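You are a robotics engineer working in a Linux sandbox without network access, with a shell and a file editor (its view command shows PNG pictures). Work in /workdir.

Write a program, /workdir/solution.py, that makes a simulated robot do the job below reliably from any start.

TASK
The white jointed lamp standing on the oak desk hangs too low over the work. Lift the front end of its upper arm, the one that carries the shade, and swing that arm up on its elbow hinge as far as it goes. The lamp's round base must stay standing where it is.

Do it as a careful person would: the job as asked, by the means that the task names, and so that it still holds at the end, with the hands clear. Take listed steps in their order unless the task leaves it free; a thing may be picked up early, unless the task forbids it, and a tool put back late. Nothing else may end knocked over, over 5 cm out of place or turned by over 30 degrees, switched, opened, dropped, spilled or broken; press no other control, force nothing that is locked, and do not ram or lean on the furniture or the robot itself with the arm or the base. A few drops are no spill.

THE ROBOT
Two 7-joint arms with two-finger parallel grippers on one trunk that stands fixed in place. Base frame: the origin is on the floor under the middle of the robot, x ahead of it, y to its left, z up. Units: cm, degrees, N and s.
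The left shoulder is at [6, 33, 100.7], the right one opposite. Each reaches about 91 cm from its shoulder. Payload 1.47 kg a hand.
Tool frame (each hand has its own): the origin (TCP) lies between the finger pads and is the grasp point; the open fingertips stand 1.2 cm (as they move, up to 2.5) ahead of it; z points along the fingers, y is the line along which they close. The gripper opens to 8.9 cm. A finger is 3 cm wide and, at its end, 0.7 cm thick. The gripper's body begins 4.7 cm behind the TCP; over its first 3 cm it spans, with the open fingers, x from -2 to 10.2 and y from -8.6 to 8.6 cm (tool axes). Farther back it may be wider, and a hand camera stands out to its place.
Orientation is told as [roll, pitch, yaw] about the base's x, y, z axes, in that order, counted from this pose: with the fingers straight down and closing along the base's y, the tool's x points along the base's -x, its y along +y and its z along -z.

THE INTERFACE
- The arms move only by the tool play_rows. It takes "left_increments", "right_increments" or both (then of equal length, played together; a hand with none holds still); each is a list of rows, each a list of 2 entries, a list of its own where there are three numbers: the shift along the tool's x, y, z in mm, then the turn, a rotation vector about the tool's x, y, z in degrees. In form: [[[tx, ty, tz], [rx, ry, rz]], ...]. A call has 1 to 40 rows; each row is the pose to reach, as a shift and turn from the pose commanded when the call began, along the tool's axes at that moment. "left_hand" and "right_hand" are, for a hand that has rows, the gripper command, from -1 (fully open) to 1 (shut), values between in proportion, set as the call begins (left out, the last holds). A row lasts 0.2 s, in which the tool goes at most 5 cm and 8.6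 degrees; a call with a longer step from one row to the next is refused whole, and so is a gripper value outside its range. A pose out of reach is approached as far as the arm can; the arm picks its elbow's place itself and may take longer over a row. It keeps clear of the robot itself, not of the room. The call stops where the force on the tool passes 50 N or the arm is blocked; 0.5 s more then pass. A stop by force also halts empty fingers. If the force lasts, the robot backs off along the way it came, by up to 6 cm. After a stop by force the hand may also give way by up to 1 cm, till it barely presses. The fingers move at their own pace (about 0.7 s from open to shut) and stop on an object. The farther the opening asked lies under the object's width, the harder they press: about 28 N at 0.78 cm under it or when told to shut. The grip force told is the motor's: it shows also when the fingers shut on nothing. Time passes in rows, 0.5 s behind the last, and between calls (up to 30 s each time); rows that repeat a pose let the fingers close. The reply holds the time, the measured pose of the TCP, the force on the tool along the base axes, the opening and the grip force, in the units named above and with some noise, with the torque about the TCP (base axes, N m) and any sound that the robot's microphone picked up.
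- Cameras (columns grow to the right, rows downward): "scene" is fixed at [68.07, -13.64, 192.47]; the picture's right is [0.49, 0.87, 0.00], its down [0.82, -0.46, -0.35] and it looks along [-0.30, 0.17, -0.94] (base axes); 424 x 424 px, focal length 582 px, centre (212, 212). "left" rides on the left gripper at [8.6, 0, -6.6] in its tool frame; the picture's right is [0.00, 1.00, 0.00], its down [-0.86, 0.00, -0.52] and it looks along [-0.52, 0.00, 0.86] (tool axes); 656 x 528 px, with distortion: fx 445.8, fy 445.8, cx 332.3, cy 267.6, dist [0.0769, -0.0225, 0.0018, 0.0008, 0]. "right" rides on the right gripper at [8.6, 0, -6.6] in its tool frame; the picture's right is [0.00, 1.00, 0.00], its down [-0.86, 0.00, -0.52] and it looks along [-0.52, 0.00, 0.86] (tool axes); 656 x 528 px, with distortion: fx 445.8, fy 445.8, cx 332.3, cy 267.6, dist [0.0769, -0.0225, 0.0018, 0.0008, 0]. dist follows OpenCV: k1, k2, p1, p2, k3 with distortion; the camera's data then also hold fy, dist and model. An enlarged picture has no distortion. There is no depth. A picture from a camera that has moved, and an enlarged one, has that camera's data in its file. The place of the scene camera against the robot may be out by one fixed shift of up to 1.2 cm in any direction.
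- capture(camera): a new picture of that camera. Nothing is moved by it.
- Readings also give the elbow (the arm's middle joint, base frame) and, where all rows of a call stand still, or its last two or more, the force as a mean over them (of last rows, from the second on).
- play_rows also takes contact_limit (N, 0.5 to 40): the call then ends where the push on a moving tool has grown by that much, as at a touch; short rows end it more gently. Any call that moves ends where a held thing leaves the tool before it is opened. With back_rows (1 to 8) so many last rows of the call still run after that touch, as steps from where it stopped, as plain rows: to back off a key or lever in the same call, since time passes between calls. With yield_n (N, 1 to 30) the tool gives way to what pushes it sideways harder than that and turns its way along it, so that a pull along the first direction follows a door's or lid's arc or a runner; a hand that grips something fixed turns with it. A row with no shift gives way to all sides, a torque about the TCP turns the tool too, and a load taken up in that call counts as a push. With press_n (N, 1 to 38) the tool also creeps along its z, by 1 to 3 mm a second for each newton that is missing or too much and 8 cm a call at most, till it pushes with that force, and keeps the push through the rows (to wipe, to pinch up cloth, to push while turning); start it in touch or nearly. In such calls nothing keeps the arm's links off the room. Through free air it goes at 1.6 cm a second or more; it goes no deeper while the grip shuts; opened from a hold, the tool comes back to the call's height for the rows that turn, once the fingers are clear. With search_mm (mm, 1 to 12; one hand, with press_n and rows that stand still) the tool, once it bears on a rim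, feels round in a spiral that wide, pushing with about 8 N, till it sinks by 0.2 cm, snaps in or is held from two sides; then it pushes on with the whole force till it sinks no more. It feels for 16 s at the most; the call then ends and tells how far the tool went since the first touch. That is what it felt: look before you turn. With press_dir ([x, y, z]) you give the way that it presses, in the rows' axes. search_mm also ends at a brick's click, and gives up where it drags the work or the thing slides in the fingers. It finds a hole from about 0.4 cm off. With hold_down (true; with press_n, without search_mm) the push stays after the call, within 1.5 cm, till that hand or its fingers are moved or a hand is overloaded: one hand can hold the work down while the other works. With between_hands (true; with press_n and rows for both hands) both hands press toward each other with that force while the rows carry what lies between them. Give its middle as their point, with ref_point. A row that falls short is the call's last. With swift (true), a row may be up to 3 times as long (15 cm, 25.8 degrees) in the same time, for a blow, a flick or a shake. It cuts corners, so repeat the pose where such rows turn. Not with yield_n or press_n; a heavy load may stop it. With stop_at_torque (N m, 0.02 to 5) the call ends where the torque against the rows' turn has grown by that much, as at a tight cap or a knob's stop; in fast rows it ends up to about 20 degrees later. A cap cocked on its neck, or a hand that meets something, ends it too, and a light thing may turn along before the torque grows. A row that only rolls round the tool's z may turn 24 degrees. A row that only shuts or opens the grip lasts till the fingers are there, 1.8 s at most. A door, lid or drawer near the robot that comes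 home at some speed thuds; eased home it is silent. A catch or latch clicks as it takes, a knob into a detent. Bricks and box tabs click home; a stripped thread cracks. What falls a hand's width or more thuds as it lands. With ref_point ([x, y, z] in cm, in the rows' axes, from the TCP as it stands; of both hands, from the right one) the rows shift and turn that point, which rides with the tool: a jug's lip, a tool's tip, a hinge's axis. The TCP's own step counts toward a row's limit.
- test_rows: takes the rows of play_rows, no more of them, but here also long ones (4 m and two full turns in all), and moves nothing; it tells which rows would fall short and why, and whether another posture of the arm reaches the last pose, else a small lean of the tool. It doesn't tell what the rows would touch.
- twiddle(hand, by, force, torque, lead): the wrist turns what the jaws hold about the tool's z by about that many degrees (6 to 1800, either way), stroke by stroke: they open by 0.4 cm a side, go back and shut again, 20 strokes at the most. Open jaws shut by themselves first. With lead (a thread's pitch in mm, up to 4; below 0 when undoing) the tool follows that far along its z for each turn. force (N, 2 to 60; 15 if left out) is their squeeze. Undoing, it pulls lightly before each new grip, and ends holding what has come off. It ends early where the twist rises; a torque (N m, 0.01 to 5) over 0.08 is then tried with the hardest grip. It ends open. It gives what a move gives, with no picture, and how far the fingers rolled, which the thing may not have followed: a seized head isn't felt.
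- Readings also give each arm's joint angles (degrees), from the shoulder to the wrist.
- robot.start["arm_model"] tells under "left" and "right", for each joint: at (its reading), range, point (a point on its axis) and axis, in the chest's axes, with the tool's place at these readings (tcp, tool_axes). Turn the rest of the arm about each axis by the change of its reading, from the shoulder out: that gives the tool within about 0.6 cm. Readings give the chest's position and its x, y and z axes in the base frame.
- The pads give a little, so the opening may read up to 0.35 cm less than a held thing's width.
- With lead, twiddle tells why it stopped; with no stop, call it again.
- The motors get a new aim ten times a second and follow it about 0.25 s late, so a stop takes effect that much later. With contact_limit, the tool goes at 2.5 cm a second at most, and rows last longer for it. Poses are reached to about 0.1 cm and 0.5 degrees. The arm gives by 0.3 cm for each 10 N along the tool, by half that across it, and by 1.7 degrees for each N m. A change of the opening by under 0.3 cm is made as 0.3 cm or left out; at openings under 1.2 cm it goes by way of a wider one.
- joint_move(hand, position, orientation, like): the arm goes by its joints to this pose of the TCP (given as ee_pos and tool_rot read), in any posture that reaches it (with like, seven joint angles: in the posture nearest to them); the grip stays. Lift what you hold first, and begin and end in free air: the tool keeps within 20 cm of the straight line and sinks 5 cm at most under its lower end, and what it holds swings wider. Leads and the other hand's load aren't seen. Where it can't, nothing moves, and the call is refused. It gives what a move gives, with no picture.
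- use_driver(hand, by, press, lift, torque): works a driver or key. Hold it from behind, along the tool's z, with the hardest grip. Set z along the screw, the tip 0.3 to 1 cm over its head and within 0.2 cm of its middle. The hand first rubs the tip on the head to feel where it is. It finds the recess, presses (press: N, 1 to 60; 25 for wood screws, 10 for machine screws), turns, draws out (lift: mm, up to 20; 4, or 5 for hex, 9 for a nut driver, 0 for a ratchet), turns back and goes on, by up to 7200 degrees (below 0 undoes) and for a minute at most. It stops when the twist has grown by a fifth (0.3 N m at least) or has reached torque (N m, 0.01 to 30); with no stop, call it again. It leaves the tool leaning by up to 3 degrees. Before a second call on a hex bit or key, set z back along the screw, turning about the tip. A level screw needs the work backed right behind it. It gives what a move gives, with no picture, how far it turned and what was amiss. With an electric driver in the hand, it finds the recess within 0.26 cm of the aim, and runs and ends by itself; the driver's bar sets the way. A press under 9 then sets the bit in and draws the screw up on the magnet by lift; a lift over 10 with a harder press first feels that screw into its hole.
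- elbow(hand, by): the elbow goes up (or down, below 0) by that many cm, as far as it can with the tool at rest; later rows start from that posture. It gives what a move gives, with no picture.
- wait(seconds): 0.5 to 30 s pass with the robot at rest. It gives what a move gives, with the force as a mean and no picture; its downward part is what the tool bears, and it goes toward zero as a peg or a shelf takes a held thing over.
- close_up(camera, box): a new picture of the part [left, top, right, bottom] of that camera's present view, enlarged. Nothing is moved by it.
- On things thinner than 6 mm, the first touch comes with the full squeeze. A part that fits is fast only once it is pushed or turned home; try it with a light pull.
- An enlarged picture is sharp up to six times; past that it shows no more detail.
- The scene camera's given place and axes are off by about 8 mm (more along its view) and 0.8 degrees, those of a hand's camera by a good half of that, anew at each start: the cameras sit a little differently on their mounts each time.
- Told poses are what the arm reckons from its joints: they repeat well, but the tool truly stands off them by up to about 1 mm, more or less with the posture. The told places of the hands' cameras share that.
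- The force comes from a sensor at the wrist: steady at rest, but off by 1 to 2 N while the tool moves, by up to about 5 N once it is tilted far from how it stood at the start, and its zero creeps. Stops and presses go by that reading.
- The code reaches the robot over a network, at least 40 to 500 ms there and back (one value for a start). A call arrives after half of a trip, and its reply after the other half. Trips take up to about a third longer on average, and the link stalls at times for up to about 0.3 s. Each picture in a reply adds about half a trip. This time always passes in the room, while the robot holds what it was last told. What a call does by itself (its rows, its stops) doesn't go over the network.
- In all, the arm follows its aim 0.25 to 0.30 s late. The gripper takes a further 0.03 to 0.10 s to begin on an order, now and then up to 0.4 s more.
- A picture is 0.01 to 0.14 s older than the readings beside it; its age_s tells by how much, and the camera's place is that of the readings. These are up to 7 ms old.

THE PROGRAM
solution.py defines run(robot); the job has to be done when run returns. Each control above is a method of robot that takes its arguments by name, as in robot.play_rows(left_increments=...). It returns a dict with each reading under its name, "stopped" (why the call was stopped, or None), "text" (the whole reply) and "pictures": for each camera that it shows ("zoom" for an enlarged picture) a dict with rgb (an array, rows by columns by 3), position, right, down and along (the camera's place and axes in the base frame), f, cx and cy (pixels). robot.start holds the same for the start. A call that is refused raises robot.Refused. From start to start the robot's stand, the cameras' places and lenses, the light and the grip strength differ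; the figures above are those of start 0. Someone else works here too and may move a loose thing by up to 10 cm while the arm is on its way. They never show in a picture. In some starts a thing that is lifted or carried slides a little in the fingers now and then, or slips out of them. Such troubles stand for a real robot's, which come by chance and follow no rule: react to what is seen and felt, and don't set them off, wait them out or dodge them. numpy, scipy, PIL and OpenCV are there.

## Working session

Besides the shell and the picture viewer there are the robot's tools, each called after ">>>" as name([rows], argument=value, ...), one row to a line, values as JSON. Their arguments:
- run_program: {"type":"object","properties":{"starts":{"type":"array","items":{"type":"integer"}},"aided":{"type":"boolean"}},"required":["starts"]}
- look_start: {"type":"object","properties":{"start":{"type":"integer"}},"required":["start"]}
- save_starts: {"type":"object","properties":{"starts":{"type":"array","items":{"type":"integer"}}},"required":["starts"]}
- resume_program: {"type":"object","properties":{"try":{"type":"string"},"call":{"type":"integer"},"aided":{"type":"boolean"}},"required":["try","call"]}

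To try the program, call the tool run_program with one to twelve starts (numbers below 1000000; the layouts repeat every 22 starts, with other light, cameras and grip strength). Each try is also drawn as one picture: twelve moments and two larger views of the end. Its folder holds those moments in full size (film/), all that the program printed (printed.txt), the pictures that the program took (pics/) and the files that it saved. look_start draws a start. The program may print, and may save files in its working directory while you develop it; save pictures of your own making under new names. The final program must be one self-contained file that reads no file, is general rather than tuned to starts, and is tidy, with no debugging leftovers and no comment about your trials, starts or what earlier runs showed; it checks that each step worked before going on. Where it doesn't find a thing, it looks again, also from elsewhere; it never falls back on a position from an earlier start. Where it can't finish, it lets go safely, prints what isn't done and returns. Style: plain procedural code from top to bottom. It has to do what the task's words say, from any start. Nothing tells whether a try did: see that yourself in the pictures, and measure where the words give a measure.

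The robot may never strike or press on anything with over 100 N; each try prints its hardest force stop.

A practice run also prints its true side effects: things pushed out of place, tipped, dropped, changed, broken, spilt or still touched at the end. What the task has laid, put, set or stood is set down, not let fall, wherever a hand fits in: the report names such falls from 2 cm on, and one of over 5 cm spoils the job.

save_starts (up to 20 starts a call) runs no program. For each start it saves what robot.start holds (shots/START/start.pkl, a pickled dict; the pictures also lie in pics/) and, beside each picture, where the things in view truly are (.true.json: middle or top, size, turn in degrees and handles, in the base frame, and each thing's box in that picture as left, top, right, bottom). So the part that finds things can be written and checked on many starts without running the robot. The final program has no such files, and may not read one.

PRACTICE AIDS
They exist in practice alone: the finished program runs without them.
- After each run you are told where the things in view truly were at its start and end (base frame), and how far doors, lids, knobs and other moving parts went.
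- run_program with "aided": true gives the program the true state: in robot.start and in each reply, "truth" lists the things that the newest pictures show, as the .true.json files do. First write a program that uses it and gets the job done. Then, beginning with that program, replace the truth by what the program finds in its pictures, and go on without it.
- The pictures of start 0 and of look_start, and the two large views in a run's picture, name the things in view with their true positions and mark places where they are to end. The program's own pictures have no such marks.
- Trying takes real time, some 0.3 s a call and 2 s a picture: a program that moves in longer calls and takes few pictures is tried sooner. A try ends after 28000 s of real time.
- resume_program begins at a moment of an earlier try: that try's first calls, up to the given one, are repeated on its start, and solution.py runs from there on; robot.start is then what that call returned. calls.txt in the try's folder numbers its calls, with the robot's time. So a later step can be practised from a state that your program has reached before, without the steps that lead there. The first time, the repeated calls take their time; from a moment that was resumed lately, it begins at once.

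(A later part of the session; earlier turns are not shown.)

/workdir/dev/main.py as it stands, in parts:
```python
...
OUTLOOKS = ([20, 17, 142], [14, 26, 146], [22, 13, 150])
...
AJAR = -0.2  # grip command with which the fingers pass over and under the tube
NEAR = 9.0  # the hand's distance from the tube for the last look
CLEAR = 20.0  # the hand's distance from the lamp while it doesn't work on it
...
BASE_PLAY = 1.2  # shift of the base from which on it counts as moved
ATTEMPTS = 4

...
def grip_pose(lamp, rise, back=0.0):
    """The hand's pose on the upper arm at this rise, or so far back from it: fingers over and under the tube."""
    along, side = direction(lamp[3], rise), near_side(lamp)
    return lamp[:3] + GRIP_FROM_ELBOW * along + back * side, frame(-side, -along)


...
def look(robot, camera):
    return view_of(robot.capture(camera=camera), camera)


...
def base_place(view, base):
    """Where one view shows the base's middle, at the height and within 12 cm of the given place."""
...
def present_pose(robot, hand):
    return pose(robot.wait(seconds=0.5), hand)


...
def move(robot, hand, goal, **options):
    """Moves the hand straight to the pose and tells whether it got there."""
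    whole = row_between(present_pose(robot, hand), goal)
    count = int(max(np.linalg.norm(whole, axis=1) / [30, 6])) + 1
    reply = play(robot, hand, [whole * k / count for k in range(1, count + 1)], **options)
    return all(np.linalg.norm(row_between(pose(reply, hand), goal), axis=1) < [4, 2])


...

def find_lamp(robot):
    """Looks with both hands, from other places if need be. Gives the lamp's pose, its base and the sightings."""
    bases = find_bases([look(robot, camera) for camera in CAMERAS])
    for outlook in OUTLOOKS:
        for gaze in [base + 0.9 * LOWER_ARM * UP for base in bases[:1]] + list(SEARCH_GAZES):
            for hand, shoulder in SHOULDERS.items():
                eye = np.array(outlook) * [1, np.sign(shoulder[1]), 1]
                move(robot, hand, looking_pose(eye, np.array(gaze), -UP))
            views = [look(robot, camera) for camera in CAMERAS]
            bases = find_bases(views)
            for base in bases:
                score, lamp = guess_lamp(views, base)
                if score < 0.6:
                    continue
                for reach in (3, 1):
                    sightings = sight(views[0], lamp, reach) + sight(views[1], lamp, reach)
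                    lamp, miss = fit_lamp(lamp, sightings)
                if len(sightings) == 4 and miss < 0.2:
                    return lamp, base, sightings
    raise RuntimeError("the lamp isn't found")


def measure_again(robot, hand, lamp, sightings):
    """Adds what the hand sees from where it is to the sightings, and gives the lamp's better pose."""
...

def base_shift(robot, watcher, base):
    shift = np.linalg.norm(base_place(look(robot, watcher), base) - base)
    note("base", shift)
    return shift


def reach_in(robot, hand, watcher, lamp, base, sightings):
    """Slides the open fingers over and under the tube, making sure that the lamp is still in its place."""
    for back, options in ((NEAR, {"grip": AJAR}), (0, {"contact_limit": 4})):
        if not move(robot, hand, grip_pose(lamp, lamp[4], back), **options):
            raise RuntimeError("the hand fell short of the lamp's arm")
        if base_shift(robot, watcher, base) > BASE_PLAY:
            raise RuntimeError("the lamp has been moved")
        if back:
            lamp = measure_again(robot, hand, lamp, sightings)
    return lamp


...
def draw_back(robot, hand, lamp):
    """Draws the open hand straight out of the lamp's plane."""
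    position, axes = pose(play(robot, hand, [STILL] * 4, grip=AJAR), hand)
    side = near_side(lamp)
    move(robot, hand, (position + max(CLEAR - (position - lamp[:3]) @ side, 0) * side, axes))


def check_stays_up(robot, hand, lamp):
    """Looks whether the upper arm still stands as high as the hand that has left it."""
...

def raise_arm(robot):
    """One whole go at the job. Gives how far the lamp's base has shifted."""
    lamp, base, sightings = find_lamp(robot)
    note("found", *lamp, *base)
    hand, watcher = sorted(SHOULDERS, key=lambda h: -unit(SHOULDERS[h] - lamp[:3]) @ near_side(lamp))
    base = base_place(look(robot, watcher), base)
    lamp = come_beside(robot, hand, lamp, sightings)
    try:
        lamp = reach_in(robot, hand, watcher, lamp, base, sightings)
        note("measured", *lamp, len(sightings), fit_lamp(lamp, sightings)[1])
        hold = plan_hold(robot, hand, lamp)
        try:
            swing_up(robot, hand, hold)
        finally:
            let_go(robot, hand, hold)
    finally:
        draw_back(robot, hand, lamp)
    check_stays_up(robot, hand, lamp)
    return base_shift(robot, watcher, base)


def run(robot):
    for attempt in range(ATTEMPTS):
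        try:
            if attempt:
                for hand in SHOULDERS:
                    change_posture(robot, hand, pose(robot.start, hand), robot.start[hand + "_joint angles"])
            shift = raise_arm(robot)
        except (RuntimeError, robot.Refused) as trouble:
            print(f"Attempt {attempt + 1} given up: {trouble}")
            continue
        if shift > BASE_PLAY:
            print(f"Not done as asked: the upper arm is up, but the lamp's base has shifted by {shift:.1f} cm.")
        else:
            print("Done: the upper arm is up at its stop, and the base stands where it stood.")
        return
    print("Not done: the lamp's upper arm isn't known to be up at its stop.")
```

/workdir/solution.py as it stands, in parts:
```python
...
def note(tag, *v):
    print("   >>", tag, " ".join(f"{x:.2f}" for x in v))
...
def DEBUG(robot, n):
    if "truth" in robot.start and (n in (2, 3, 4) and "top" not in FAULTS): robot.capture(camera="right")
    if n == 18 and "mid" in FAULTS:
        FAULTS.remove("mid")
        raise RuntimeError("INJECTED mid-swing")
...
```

>>> run_program(starts=[18,19,23], aided=true)

```text
start 18: the program ran to its end; ended at 223 s after 185 calls; force stops 0; side effects: none; picture: runs/016_start18/film.png
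truly, at the start (base frame, cm): upper lamp arm middle [62.9, -2.5, 115.2], turned to -0.0 degrees (shut 0.0, open 40.0); lamp button middle [52.3, -15.2, 120.9], slid to -0.0 (shut 0.0, open 0.3); lamp shade middle [52.4, -15.2, 111.3], turned to -0.0 degrees (shut 0.0, open 45.0)
truly, at the end (base frame, cm): upper lamp arm middle [65.6, 0.9, 122.7], turned to 40.0 degrees (shut 0.0, open 40.0); lamp shade middle [55.9, -10.7, 130.3], turned to -0.0 degrees (shut 0.0, open 45.0); lamp button middle [59.8, -6.0, 137.7], slid to -0.0 (shut 0.0, open 0.3); lower lamp arm middle [70.2, 6.4, 98.3], turned to 0.0 degrees (shut 0.0, open 20.0)
truly, parts that move: upper lamp arm turns from 0 (shut) to 40 (open) degrees: -0 at the start, -0 to 40 on the way, 40 at the end; lamp button slides from 0 (shut) to 3 (open) mm: -0 at the start, -0 to -0 on the way, -0 at the end; lamp shade turns from 0 (shut) to 45 (open) degrees: -0 at the start, -0 to -0 on the way, -0 at the end; lower lamp arm turns from 0 (shut) to 20 (open) degrees: 0.1 at the start, 0 to 0.1 on the way, 0 at the end; left speaker power switch turns from -11 (shut) to 11 (open) degrees: -11 at the start, -11 to -11 on the way, -11 at the end; lamp post turns from -60 (shut) to 60 (open) degrees: -0 at the start, -0.1 to 0.2 on the way, 0.2 at the end; monitor screen turns from 0 (shut) to 12 (open) degrees: -0 at the start, -0 to -0 on the way, -0 at the end
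16.0, 142.5, 123.0, -21.0, 0.0]
      base [80.0, 8.0, 61.0] score 0.56 n 3 miss 0.02 [72.1, 7.2, 103.0, 203.1, 36.9, -5.7]
   look 3 [[69.0, 6.0, 76.0], [78.0, -10.0, 78.0], [80.0, 7.0, 61.0]]
      base [69.0, 6.0, 76.0] score 0.59 n 3 miss 0.01 [71.3, 7.2, 113.3, 229.8, 11.1, -2.6]
      base [78.0, -10.0, 78.0] score 0.38 n 0 miss 0.00 [76.5, -9.5, 116.5, 162.0, -12.0, 3.0]
      base [80.0, 7.0, 61.0] score 0.41 n 4 miss 0.04 [73.1, 6.4, 101.8, 205.8, 36.6, -4.9]
   look 4 [[70.0, 6.0, 75.0], [33.0, -34.0, 87.0], [55.0, -16.0, 104.0]]
      base [70.0, 6.0, 75.0] score 0.72 n 3 miss 0.01 [70.3, 8.3, 114.3, 230.1, 11.1, -3.1]
      base [33.0, -34.0, 87.0] score 0.45 n 1 miss 0.00 [34.0, -29.2, 122.9, 46.9, -13.7, 9.0]
      base [55.0, -16.0, 104.0] score 0.34 n 0 miss 0.00 [53.4, -16.1, 142.5, 183.0, -9.0, 3.0]
   look 5 [[69.0, 6.0, 76.0], [54.0, -16.0, 104.0], [89.0, -42.0, 68.0]]
      base [69.0, 6.0, 76.0] score 0.84 n 4 miss 0.00 [71.6, 7.5, 113.3, 229.0, 11.6, -2.8]
      base [54.0, -16.0, 104.0] score 0.36 n 0 miss 0.00 [52.4, -18.7, 142.3, 60.0, 6.0, -6.0]
      base [89.0, -42.0, 68.0] score 0.35 n 0 miss 0.00 [82.8, -39.8, 116.8, 138.1, -3.0, 24.7]
   look 6 [[69.0, 6.0, 76.0], [54.0, -15.0, 104.0], [89.0, -42.0, 68.0]]
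      base [69.0, 6.0, 76.0] score 0.84 n 4 miss 0.02 [71.2, 7.5, 113.5, 229.2, 11.5, -2.4]
      base [54.0, -15.0, 104.0] score 0.35 n 0 miss 0.00 [55.8, -17.5, 142.3, 126.0, -21.0, -6.0]
      base [89.0, -42.0, 68.0] score 0.36 n 0 miss 0.00 [78.7, -34.1, 123.1, 141.3, -22.0, -23.0]
   look 7 [[69.0, 6.0, 76.0], [55.0, -15.0, 104.0], [92.0, -18.0, 64.0]]
      base [69.0, 6.0, 76.0] score 0.66 n 4 miss 0.00 [71.0, 7.2, 113.5, 229.9, 11.1, -2.4]
      base [55.0, -15.0, 104.0] score 0.31 n 0 miss 0.00 [55.0, -15.0, 142.5, 93.0, -18.0, 0.0]
      base [92.0, -18.0, 64.0] score 0.33 n 3 miss 0.00 [82.4, -10.1, 101.8, 127.4, -11.5, 22.2]
   look 8 [[69.0, 6.0, 76.0], [55.0, -17.0, 104.0], [84.0, -26.0, 74.0]]
      base [69.0, 6.0, 76.0] score 0.77 n 4 miss 0.03 [71.9, 7.8, 113.2, 229.1, 11.7, -3.0]
      base [55.0, -17.0, 104.0] score 0.34 n 0 miss 0.00 [55.2, -16.7, 141.3, 182.3, -8.1, -0.0]
      base [84.0, -26.0, 74.0] score 0.43 n 0 miss 0.00 [81.1, -24.7, 112.3, 156.0, 0.0, 6.0]
   look 9 [[69.0, 6.0, 76.0], [38.0, -40.0, 76.0], [55.0, -16.0, 104.0]]
      base [69.0, 6.0, 76.0] score 0.80 n 4 miss 0.01 [71.8, 7.7, 113.0, 232.0, 10.3, -2.9]
Done: the upper arm is up at its stop, and the base stands where it stood.

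start 19: the program ran to its end; ended at 239 s after 189 calls; force stops 0; side effects: none; picture: runs/016_start19/film.png
truly, at the start (base frame, cm): upper lamp arm middle [62.9, -2.5, 115.2], turned to -0.0 degrees (shut 0.0, open 40.0); lamp button middle [52.3, -15.2, 120.9], slid to -0.0 (shut 0.0, open 0.3); lamp shade middle [52.4, -15.2, 111.3], turned to -0.0 degrees (shut 0.0, open 45.0)
truly, at the end (base frame, cm): upper lamp arm middle [65.8, 1.0, 122.7], turned to 40.0 degrees (shut 0.0, open 40.0); lamp shade middle [56.1, -10.6, 130.4], turned to -0.0 degrees (shut 0.0, open 45.0); lamp button middle [60.0, -5.9, 137.7], slid to -0.0 (shut 0.0, open 0.3); lower lamp arm middle [70.4, 6.5, 98.3], turned to 0.0 degrees (shut 0.0, open 20.0)
truly, parts that move: upper lamp arm turns from 0 (shut) to 40 (open) degrees: -0 at the start, -0 to 40 on the way, 40 at the end; lamp button slides from 0 (shut) to 3 (open) mm: -0 at the start, -0 to -0 on the way, -0 at the end; lamp shade turns from 0 (shut) to 45 (open) degrees: -0 at the start, -0 to -0 on the way, -0 at the end; lower lamp arm turns from 0 (shut) to 20 (open) degrees: 0.1 at the start, 0 to 0.1 on the way, 0 at the end; left speaker power switch turns from -11 (shut) to 11 (open) degrees: -11 at the start, -11 to -11 on the way, -11 at the end; lamp post turns from -60 (shut) to 60 (open) degrees: -0 at the start, -0.6 to -0 on the way, -0.2 at the end; monitor screen turns from 0 (shut) to 12 (open) degrees: -0 at the start, -0 to -0 on the way, -0 at the end
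 0.00 [59.1, -16.2, 142.3, 177.0, -21.0, -6.0]
      base [78.0, 8.0, 64.0] score 0.58 n 3 miss 0.01 [71.3, 7.6, 103.5, 227.7, 28.9, -3.6]
   look 3 [[67.0, 5.0, 78.0], [78.0, 8.0, 63.0], [76.0, -9.0, 79.0]]
      base [67.0, 5.0, 78.0] score 0.56 n 3 miss 0.00 [70.9, 7.6, 112.7, 233.3, 8.7, -2.9]
      base [78.0, 8.0, 63.0] score 0.44 n 4 miss 0.05 [70.2, 7.3, 110.8, 349.9, -33.2, -2.2]
      base [76.0, -9.0, 79.0] score 0.28 n 1 miss 0.00 [66.9, -4.9, 115.2, 162.2, -12.0, 33.4]
   look 4 [[67.0, 5.0, 78.0], [56.0, -16.0, 104.0], [78.0, 7.0, 65.0]]
      base [67.0, 5.0, 78.0] score 0.61 n 2 miss 0.00 [67.7, 8.7, 115.3, 232.3, 10.0, -2.9]
      base [56.0, -16.0, 104.0] score 0.32 n 0 miss 0.00 [59.1, -16.2, 142.3, 177.0, -21.0, -6.0]
      base [78.0, 7.0, 65.0] score 0.59 n 3 miss 0.01 [72.4, 7.4, 102.9, 210.3, 35.2, -4.8]
   look 5 [[66.0, 4.0, 79.0], [98.0, -22.0, 58.0], [83.0, -25.0, 74.0]]
      base [66.0, 4.0, 79.0] score 0.67 n 3 miss 0.00 [68.4, 6.1, 114.2, 230.9, 10.4, -3.4]
      base [98.0, -22.0, 58.0] score 0.36 n 0 miss 0.00 [98.0, -22.0, 96.5, 162.0, -12.0, 0.0]
      base [83.0, -25.0, 74.0] score 0.38 n 0 miss 0.00 [81.5, -24.4, 112.5, 159.0, -3.0, 3.0]
   look 6 [[66.0, 4.0, 79.0], [96.0, -20.0, 60.0], [83.0, -25.0, 74.0]]
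      base [66.0, 4.0, 79.0] score 0.68 n 4 miss 0.03 [70.9, 7.7, 112.9, 230.2, 11.1, -2.4]
      base [96.0, -20.0, 60.0] score 0.40 n 0 miss 0.00 [97.5, -20.5, 98.5, 162.0, -15.0, -3.0]
      base [83.0, -25.0, 74.0] score 0.38 n 0 miss 0.00 [81.5, -24.4, 112.5, 159.0, 0.0, 3.0]
   look 7 [[67.0, 5.0, 78.0], [89.0, -18.0, 67.0], [67.0, -8.0, 90.0]]
      base [67.0, 5.0, 78.0] score 0.55 n 4 miss 0.02 [70.7, 7.7, 112.9, 229.9, 11.3, -2.8]
      base [89.0, -18.0, 67.0] score 0.32 n 2 miss 0.00 [80.6, -9.3, 102.0, 128.2, -12.6, 21.9]
      base [67.0, -8.0, 90.0] score 0.30 n 0 miss 0.00 [69.9, -6.9, 128.3, 201.0, -18.0, -6.0]
   look 8 [[66.0, 4.0, 79.0], [92.0, -42.0, 65.0], [68.0, -35.0, 89.0]]
      base [66.0, 4.0, 79.0] score 0.63 n 4 miss 0.01 [71.9, 7.8, 112.5, 230.0, 11.2, -2.8]
      base [92.0, -42.0, 65.0] score 0.37 n 0 miss 0.00 [86.6, -34.5, 102.0, 126.0, -21.0, 18.0]
      base [68.0, -35.0, 89.0] score 0.38 n 1 miss 0.00 [66.5, -32.1, 127.3, 123.4, -21.0, 11.9]
   look 9 [[67.0, 5.0, 78.0], [56.0, -16.0, 104.0], [89.0, -26.0, 68.0]]
      base [67.0, 5.0, 78.0] score 0.71 n 4 miss 0.02 [71.7, 7.8, 112.4, 231.2, 10.8, -2.9]
Done: the upper arm is up at its stop, and the base stands where it stood.

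start 23: the program ran to its end; ended at 184 s after 183 calls; force stops 0; side effects: none; picture: runs/016_start23/film.png
truly, at the start (base frame, cm): upper lamp arm middle [67.9, -2.5, 115.2], turned to -0.0 degrees (shut 0.0, open 40.0); lamp button middle [57.3, -15.2, 120.9], slid to -0.0 (shut 0.0, open 0.3); lamp shade middle [57.4, -15.2, 111.3], turned to -0.0 degrees (shut 0.0, open 45.0)
truly, at the end (base frame, cm): upper lamp arm middle [70.8, 0.9, 122.7], turned to 40.0 degrees (shut 0.0, open 40.0); lamp button middle [65.0, -6.0, 137.7], slid to -0.0 (shut 0.0, open 0.3); lamp shade middle [61.1, -10.7, 130.4], turned to -0.0 degrees (shut 0.0, open 45.0); lower lamp arm middle [75.4, 6.5, 98.3], turned to 0.0 degrees (shut 0.0, open 20.0)
truly, parts that move: upper lamp arm turns from 0 (shut) to 40 (open) degrees: -0 at the start, -0 to 40 on the way, 40 at the end; lamp button slides from 0 (shut) to 3 (open) mm: -0 at the start, -0 to -0 on the way, -0 at the end; lamp shade turns from 0 (shut) to 45 (open) degrees: -0 at the start, -0 to -0 on the way, -0 at the end; lower lamp arm turns from 0 (shut) to 20 (open) degrees: 0.1 at the start, 0 to 0.2 on the way, 0 at the end; left speaker power switch turns from -11 (shut) to 11 (open) degrees: -11 at the start, -11 to -11 on the way, -11 at the end; lamp post turns from -60 (shut) to 60 (open) degrees: -0 at the start, -0.3 to -0 on the way, -0.2 at the end; monitor screen turns from 0 (shut) to 12 (open) degrees: -0 at the start, -0 to -0 on the way, -0 at the end
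 0.00 [58.9, -15.8, 142.5, 132.0, -21.0, 3.0]
      base [83.0, 6.0, 65.0] score 0.58 n 3 miss 0.01 [76.2, 6.0, 101.9, 204.3, 34.9, -6.2]
   look 3 [[74.0, 6.0, 75.0], [83.0, -10.0, 79.0], [85.0, 7.0, 62.0]]
      base [74.0, 6.0, 75.0] score 0.64 n 3 miss 0.00 [75.6, 7.0, 113.0, 226.5, 13.6, -3.3]
      base [83.0, -10.0, 79.0] score 0.25 n 0 miss 0.00 [74.0, -7.6, 116.0, 165.0, -15.0, 18.0]
      base [85.0, 7.0, 62.0] score 0.39 n 4 miss 0.06 [77.8, 6.1, 100.4, 225.1, 29.2, -3.4]
   look 4 [[73.0, 5.0, 76.0], [41.0, -37.0, 78.0], [33.0, -26.0, 101.0]]
      base [73.0, 5.0, 76.0] score 0.68 n 4 miss 0.02 [77.0, 6.0, 111.8, 229.7, 11.4, -2.6]
      base [41.0, -37.0, 78.0] score 0.44 n 1 miss 0.00 [40.4, -40.1, 117.3, 68.7, -3.1, -6.0]
      base [33.0, -26.0, 101.0] score 0.27 n 0 miss 0.00 [38.4, -22.9, 138.8, 30.0, -21.0, 12.0]
   look 5 [[73.0, 5.0, 76.0], [88.0, -26.0, 74.0], [100.0, -22.0, 62.0]]
      base [73.0, 5.0, 76.0] score 0.85 n 4 miss 0.01 [75.1, 6.7, 113.2, 230.4, 10.9, -2.9]
      base [88.0, -26.0, 74.0] score 0.41 n 1 miss 0.00 [78.0, -18.0, 108.8, 147.6, 9.0, 35.2]
      base [100.0, -22.0, 62.0] score 0.36 n 0 miss 0.00 [100.0, -22.0, 100.5, 168.0, -18.0, 0.0]
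   look 6 [[73.0, 5.0, 76.0], [41.0, -4.0, 61.0], [88.0, -26.0, 74.0]]
      base [73.0, 5.0, 76.0] score 0.86 n 4 miss 0.01 [74.9, 6.7, 113.2, 230.9, 10.7, -3.0]
      base [41.0, -4.0, 61.0] score 0.50 n 1 miss 0.00 [45.7, -4.0, 98.6, 16.6, -21.6, 9.0]
      base [88.0, -26.0, 74.0] score 0.41 n 0 miss 0.00 [80.9, -22.8, 111.5, 156.0, 6.0, 15.0]
   look 7 [[74.0, 6.0, 75.0], [114.0, 8.0, 51.0], [80.0, -18.0, 80.0]]
      base [74.0, 6.0, 75.0] score 0.67 n 4 miss 0.01 [75.7, 7.0, 112.7, 229.0, 12.0, -3.3]
      base [114.0, 8.0, 51.0] score 0.26 n 3 miss 0.00 [100.0, -0.3, 83.7, 206.4, -9.6, 15.9]
      base [80.0, -18.0, 80.0] score 0.43 n 2 miss 0.13 [44.3, -34.7, 129.3, 115.5, 13.0, 6.0]
   look 8 [[73.0, 5.0, 76.0], [87.0, -26.0, 75.0], [100.0, -22.0, 62.0]]
      base [73.0, 5.0, 76.0] score 0.79 n 4 miss 0.01 [74.8, 6.6, 113.2, 229.0, 11.6, -3.1]
      base [87.0, -26.0, 75.0] score 0.42 n 1 miss 0.00 [79.5, -20.6, 113.8, 154.8, 6.7, 18.0]
      base [100.0, -22.0, 62.0] score 0.41 n 1 miss 0.00 [92.6, -20.4, 99.8, 168.0, 27.3, 15.0]
   look 9 [[73.0, 5.0, 76.0], [41.0, -40.0, 76.0], [60.0, -16.0, 104.0]]
      base [73.0, 5.0, 76.0] score 0.79 n 4 miss 0.01 [74.6, 6.6, 113.3, 232.8, 9.9, -3.0]
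Done: the upper arm is up at its stop, and the base stands where it stood.
```

```bash
cd /workdir && python3 - <<'E'
s=open('dev/main.py').read()
def rep(a,b):
    global s
    assert s.count(a)==1,a
    s=s.replace(a,b)
rep('''def find_lamp(robot):
    """Looks with both hands, from other places if need be. Gives the lamp's pose, its base and the sightings."""
''','''def find_lamp(robot, outlooks):
    """Looks with both hands, from one outlook after another. Gives the lamp's pose, its base and the sightings."""
''')
rep("    for outlook in OUTLOOKS:\n","    for outlook in outlooks:\n")
rep('''def base_shift(robot, watcher, base):
    shift = np.linalg.norm(base_place(look(robot, watcher), base) - base)
    note("base", shift)
    return shift
''','''def base_shift(robot, watcher, base):
    return np.linalg.norm(base_place(look(robot, watcher), base) - base)


def check_in_place(robot, watcher, base):
    if base_shift(robot, watcher, base) > BASE_PLAY:
        raise RuntimeError("the lamp has been moved")
''')
rep('''    for back, options in ((NEAR, {"grip": AJAR}), (0, {"contact_limit": 4})):
        if not move(robot, hand, grip_pose(lamp, lamp[4], back), **options):
            raise RuntimeError("the hand fell short of the lamp's arm")
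        if base_shift(robot, watcher, base) > BASE_PLAY:
            raise RuntimeError("the lamp has been moved")
        if back:
            lamp = measure_again(robot, hand, lamp, sightings)
    return lamp
''','''    if not move(robot, hand, grip_pose(lamp, lamp[4], NEAR), grip=AJAR):
        raise RuntimeError("the hand didn't get near the lamp's arm")
    check_in_place(robot, watcher, base)
    lamp = measure_again(robot, hand, lamp, sightings)
    if not move(robot, hand, grip_pose(lamp, lamp[4]), contact_limit=4):
        raise RuntimeError("the hand fell short of the lamp's arm")
    check_in_place(robot, watcher, base)
    return lamp
''')
rep('''    move(robot, hand, (position + max(CLEAR - (position - lamp[:3]) @ side, 0) * side, axes))
''','''    move(robot, hand, (position + max(CLEAR - (position - lamp[:3]) @ side, 0) * side, axes))
    if (present_pose(robot, hand)[0] - lamp[:3]) @ side < NEAR:
        raise RuntimeError("the hand isn't clear of the lamp")
''')
rep('''def raise_arm(robot):''','''def raise_arm(robot, outlooks):''')
rep('''find_lamp(robot)
''','''find_lamp(robot, outlooks)
''')
rep('''            shift = raise_arm(robot)
''','''            shift = raise_arm(robot, np.roll(OUTLOOKS, -attempt, axis=0))
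''')
rep("eye = np.array(outlook) * [1,","eye = outlook * [1,")
rep("ATTEMPTS = 4","ATTEMPTS = 5")
open('dev/main.py','w').write(s)
clean=''.join(l for l in s.splitlines(True) if not l.strip().startswith(('note(','DEBUG(')))
open('solution.py','w').write(clean)
E
awk 'length>120{print FILENAME": "FNR}' solution.py; grep -n -i -E 'note|debug|truth|open\(' solution.py; python3 -m pyflakes solution.py 2>&1 | head; sed -n '1,52p;300,500p' solution.py
```

```text
python3.13: No module named pyflakes
"""Swings the upper arm of the white desk lamp up on its elbow hinge, as far as it goes.

One hand takes the arm's tube near the shade from the side and turns it about the elbow until it
follows no more. The other hand's camera watches the base. Units: cm, degrees, N and N m.
A lamp's pose is [x, y, z of the elbow, heading and rise of the upper arm, lean of the lower arm].
A hand's pose is (position of the TCP, matrix whose columns are the tool's axes).
"""
import cv2
import numpy as np
from scipy.optimize import least_squares
from scipy.spatial.transform import Rotation

UP = np.array([0.0, 0.0, 1.0])

# The robot.
SHOULDERS = {"left": np.array([6.0, 33.0, 100.7]), "right": np.array([6.0, -33.0, 100.7])}
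FINGERS_DOWN = np.diag([-1.0, 1.0, -1.0])
CAMERAS = ("left", "right", "scene")
CAMERA_PLACE = np.array([8.6, 0.0, -6.6])
CAMERA_TILT = Rotation.from_euler("y", 31.2, degrees=True).as_matrix()
STILL = [[0, 0, 0], [0, 0, 0]]
# Joint angles to begin from in seeking a posture with level fingers; None leaves the choice to the robot.
LEVEL_POSTURES = ([0, -10, 45, 145, 0, -50, 95], [-54, 39, 121, 151, 32, -63, 47], None)
# Places for the left camera to look from (the right one's are mirrored), and points to search around.
OUTLOOKS = ([20, 17, 142], [14, 26, 146], [22, 13, 150])
SEARCH_GAZES = ([70, 0, 95], [60, 35, 95], [60, -35, 95])

# The lamp's build.
BASE_RADIUS = 7.8
POST = 8.5  # from the top of the base to the lower arm's hinge
LOWER_ARM = 30.0
UPPER_ARM = 25.5
TUBE_RADIUS = 0.58
BARE_SPANS = {"upper": (2.5, 22.0), "lower": (2.5, 26.0)}  # plain tube, counted from the elbow

# The job.
GRIP_FROM_ELBOW = 19.5
AJAR = -0.2  # grip command with which the fingers pass over and under the tube
NEAR = 9.0  # the hand's distance from the tube for the last look
CLEAR = 20.0  # the hand's distance from the lamp while it doesn't work on it
SWING_STEP = 1.0
GIVE = 3.0  # degrees by which wrist and pads give for each N m of twist
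FOLLOW = 1.2  # degrees by which the hand rolls after the tube for each N m of twist
STOP_LAG = 1.1  # growth of the tube's lag that shows the hinge's stop
STOP_MOMENT = 0.15  # growth of the lifting moment that confirms it
EASED_MOMENT = 1.0  # lifting moment under which the fingers may open
MOST_FORCE = 25.0  # more would lift the whole lamp
BASE_PLAY = 1.2  # shift of the base from which on it counts as moved
ATTEMPTS = 5


# ---------------------------------------------------------------- geometry

    Gives the readings, the moment with which the hand then lifts the arm, and the twist in the fingers.
    """
    shift = hold["elbow"] - Rotation.from_rotvec(angle * hold["axis"], degrees=True).apply(hold["elbow"])
    play(robot, hand, [[10 * shift, (angle + roll) * hold["axis"]]])
    reply = robot.wait(seconds=0.5)
    force, torque = load(reply, hand, hold)
    twist = -torque @ hold["axis"]
    return reply, np.cross(hold["elbow"] / 100, force) @ hold["axis"] + twist, twist


def growth(values):
    """How far the last of the values stands over those a few steps before it."""
    return values[-1] - np.median(values[-6:-2] or values[:1])


# ---------------------------------------------------------------- the steps

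def find_lamp(robot, outlooks):
    """Looks with both hands, from one outlook after another. Gives the lamp's pose, its base and the sightings."""
    bases = find_bases([look(robot, camera) for camera in CAMERAS])
    for outlook in outlooks:
        for gaze in [base + 0.9 * LOWER_ARM * UP for base in bases[:1]] + list(SEARCH_GAZES):
            for hand, shoulder in SHOULDERS.items():
                eye = outlook * [1, np.sign(shoulder[1]), 1]
                move(robot, hand, looking_pose(eye, np.array(gaze), -UP))
            views = [look(robot, camera) for camera in CAMERAS]
            bases = find_bases(views)
            for base in bases:
                score, lamp = guess_lamp(views, base)
                if score < 0.6:
                    continue
                for reach in (3, 1):
                    sightings = sight(views[0], lamp, reach) + sight(views[1], lamp, reach)
                    lamp, miss = fit_lamp(lamp, sightings)
                if len(sightings) == 4 and miss < 0.2:
                    return lamp, base, sightings
    raise RuntimeError("the lamp isn't found")


def measure_again(robot, hand, lamp, sightings):
    """Adds what the hand sees from where it is to the sightings, and gives the lamp's better pose."""
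    seen = sight(look(robot, hand), lamp, 1.5)
    sightings.extend(seen)
    lamp, miss = fit_lamp(lamp, sightings)
    if miss > 0.2 or "upper" not in [name for _, name, _ in seen]:
        raise RuntimeError("the lamp's arm isn't where it was seen before")
    return lamp


def come_beside(robot, hand, lamp, sightings):
    """Brings the hand beside the lamp, in a posture that reaches the whole swing, measuring on the way."""
    ahead, side = direction(lamp[3], 0), near_side(lamp)
    target = lamp[:3] + 7 * ahead - 6 * UP
    move(robot, hand, looking_pose(target + 33 * side + 17 * UP, target, ahead - UP))
    lamp = measure_again(robot, hand, lamp, sightings)
    beside = lamp[:3] + (CLEAR + 2) * side + 6 * UP, frame(-side, -direction(lamp[3], 10))
    for like in LEVEL_POSTURES:
        try:
            change_posture(robot, hand, beside, like)
        except robot.Refused:
            continue
        lamp = measure_again(robot, hand, lamp, sightings)
        way = [grip_pose(lamp, lamp[4], NEAR)] + [grip_pose(lamp, rise) for rise in np.linspace(lamp[4], 60, 11)]
        start = present_pose(robot, hand)
        rows = [row_between(start, goal).tolist() for goal in way]
        if "every row is in reach" in robot.test_rows(**{hand + "_increments": rows})["text"]:
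            return lamp
    raise RuntimeError("the lamp's arm is out of reach")


def base_shift(robot, watcher, base):
    return np.linalg.norm(base_place(look(robot, watcher), base) - base)


def check_in_place(robot, watcher, base):
    if base_shift(robot, watcher, base) > BASE_PLAY:
        raise RuntimeError("the lamp has been moved")


def reach_in(robot, hand, watcher, lamp, base, sightings):
    """Slides the open fingers over and under the tube, making sure that the lamp is still in its place."""
    if not move(robot, hand, grip_pose(lamp, lamp[4], NEAR), grip=AJAR):
        raise RuntimeError("the hand didn't get near the lamp's arm")
    check_in_place(robot, watcher, base)
    lamp = measure_again(robot, hand, lamp, sightings)
    if not move(robot, hand, grip_pose(lamp, lamp[4]), contact_limit=4):
        raise RuntimeError("the hand fell short of the lamp's arm")
    check_in_place(robot, watcher, base)
    return lamp


def plan_hold(robot, hand, lamp):
    """The readings without a load, and the elbow's place and axis as the hand at the tube has them in its axes."""
    idle = robot.wait(seconds=1)
    return {"idle": idle, "elbow": np.array([GRIP_FROM_ELBOW, 0, 0]), "axis": pose(idle, hand)[1].T @ hinge_axis(lamp)}


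def swing_up(robot, hand, hold):
    """Grips the tube and turns it up step by step, until it stays behind the hand.

    The hand rolls so as to keep in line with the tube. Rolling back and twisting both show how far the tube lags:
    next to nothing while the hinge turns, most of every step once it is at its stop.
    """
    reply = play(robot, hand, [STILL] * 5, grip=1)
    rolled, twist, lags, moments = 0.0, 0.0, [], []
    for _ in range(int(90 / SWING_STEP)):
        if abs(reply[hand + "_width"] - 2 * TUBE_RADIUS) > 0.35:
            raise RuntimeError("the tube isn't firmly in the fingers")
        roll = -FOLLOW * twist
        reply, moment, twist = turn_about_elbow(robot, hand, hold, SWING_STEP, roll)
        rolled += roll
        lags.append(GIVE * twist - rolled)
        moments.append(moment)
        if growth(lags) > STOP_LAG:
            if growth(moments) < STOP_MOMENT:
                raise RuntimeError("the tube stays behind the hand without resisting")
            return
        if np.linalg.norm(load(reply, hand, hold)[0]) > MOST_FORCE:
            raise RuntimeError("the lamp's arm resists too hard")
    raise RuntimeError("the hinge's stop wasn't felt")


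def let_go(robot, hand, hold):
    """Turns back just until the hinge alone bears the arm, opens, and gets the fingers off the tube."""
    twist = 0.0
    for _ in range(16):
        reply, moment, twist = turn_about_elbow(robot, hand, hold, -0.5, -FOLLOW * twist)
        if moment < EASED_MOMENT:
            break
    play(robot, hand, [STILL] * 4, grip=AJAR)
    for _ in range(4):
        push = load(robot.wait(seconds=0.5), hand, hold)[0][1]
        if abs(push) < 3:
            break
        play(robot, hand, [[[0, 4 * np.sign(push), 0], [0, 0, 0]]])


def draw_back(robot, hand, lamp):
    """Draws the open hand straight out of the lamp's plane."""
    position, axes = pose(play(robot, hand, [STILL] * 4, grip=AJAR), hand)
    side = near_side(lamp)
    move(robot, hand, (position + max(CLEAR - (position - lamp[:3]) @ side, 0) * side, axes))
    if (present_pose(robot, hand)[0] - lamp[:3]) @ side < NEAR:
        raise RuntimeError("the hand isn't clear of the lamp")


def check_stays_up(robot, hand, lamp):
    """Looks whether the upper arm still stands as high as the hand that has left it."""
    left_at = rise_of(-present_pose(robot, hand)[1][:, 0])
    seen = sight(look(robot, hand), np.r_[lamp[:4], left_at, lamp[5]], 1.5)
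    rises = {name: rise_of(points[1] - points[0]) for _, name, points in seen}
    if "upper" not in rises or rises["upper"] < left_at - 2:
        raise RuntimeError("the upper arm isn't seen to stay up")


def raise_arm(robot, outlooks):
    """One whole go at the job. Gives how far the lamp's base has shifted."""
    lamp, base, sightings = find_lamp(robot, outlooks)
    hand, watcher = sorted(SHOULDERS, key=lambda h: -unit(SHOULDERS[h] - lamp[:3]) @ near_side(lamp))
    base = base_place(look(robot, watcher), base)
    lamp = come_beside(robot, hand, lamp, sightings)
    try:
        lamp = reach_in(robot, hand, watcher, lamp, base, sightings)
        hold = plan_hold(robot, hand, lamp)
        try:
            swing_up(robot, hand, hold)
        finally:
            let_go(robot, hand, hold)
    finally:
        draw_back(robot, hand, lamp)
    check_stays_up(robot, hand, lamp)
    return base_shift(robot, watcher, base)


def run(robot):
    for attempt in range(ATTEMPTS):
        try:
            if attempt:
                for hand in SHOULDERS:
                    change_posture(robot, hand, pose(robot.start, hand), robot.start[hand + "_joint angles"])
            shift = raise_arm(robot, np.roll(OUTLOOKS, -attempt, axis=0))
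        except (RuntimeError, robot.Refused) as trouble:
            print(f"Attempt {attempt + 1} given up: {trouble}")
            continue
        if shift > BASE_PLAY:
            print(f"Not done as asked: the upper arm is up, but the lamp's base has shifted by {shift:.1f} cm.")
        else:
            print("Done: the upper arm is up at its stop, and the base stands where it stood.")
        return
    print("Not done: the lamp's upper arm isn't known to be up at its stop.")
```

```bash
cd /workdir && sed -i 's/        reply, moment, twist = turn_about_elbow(robot, hand, hold, -0.5, -FOLLOW \* twist)/        _, moment, twist = turn_about_elbow(robot, hand, hold, -0.5, -FOLLOW * twist)/' solution.py && grep -n 'turn_about_elbow' solution.py && python3 -c "import solution" && cp solution.py dev/final1.py
```

```text
298:def turn_about_elbow(robot, hand, hold, angle, roll):
410:        reply, moment, twist = turn_about_elbow(robot, hand, hold, SWING_STEP, roll)
427:        _, moment, twist = turn_about_elbow(robot, hand, hold, -0.5, -FOLLOW * twist)
```

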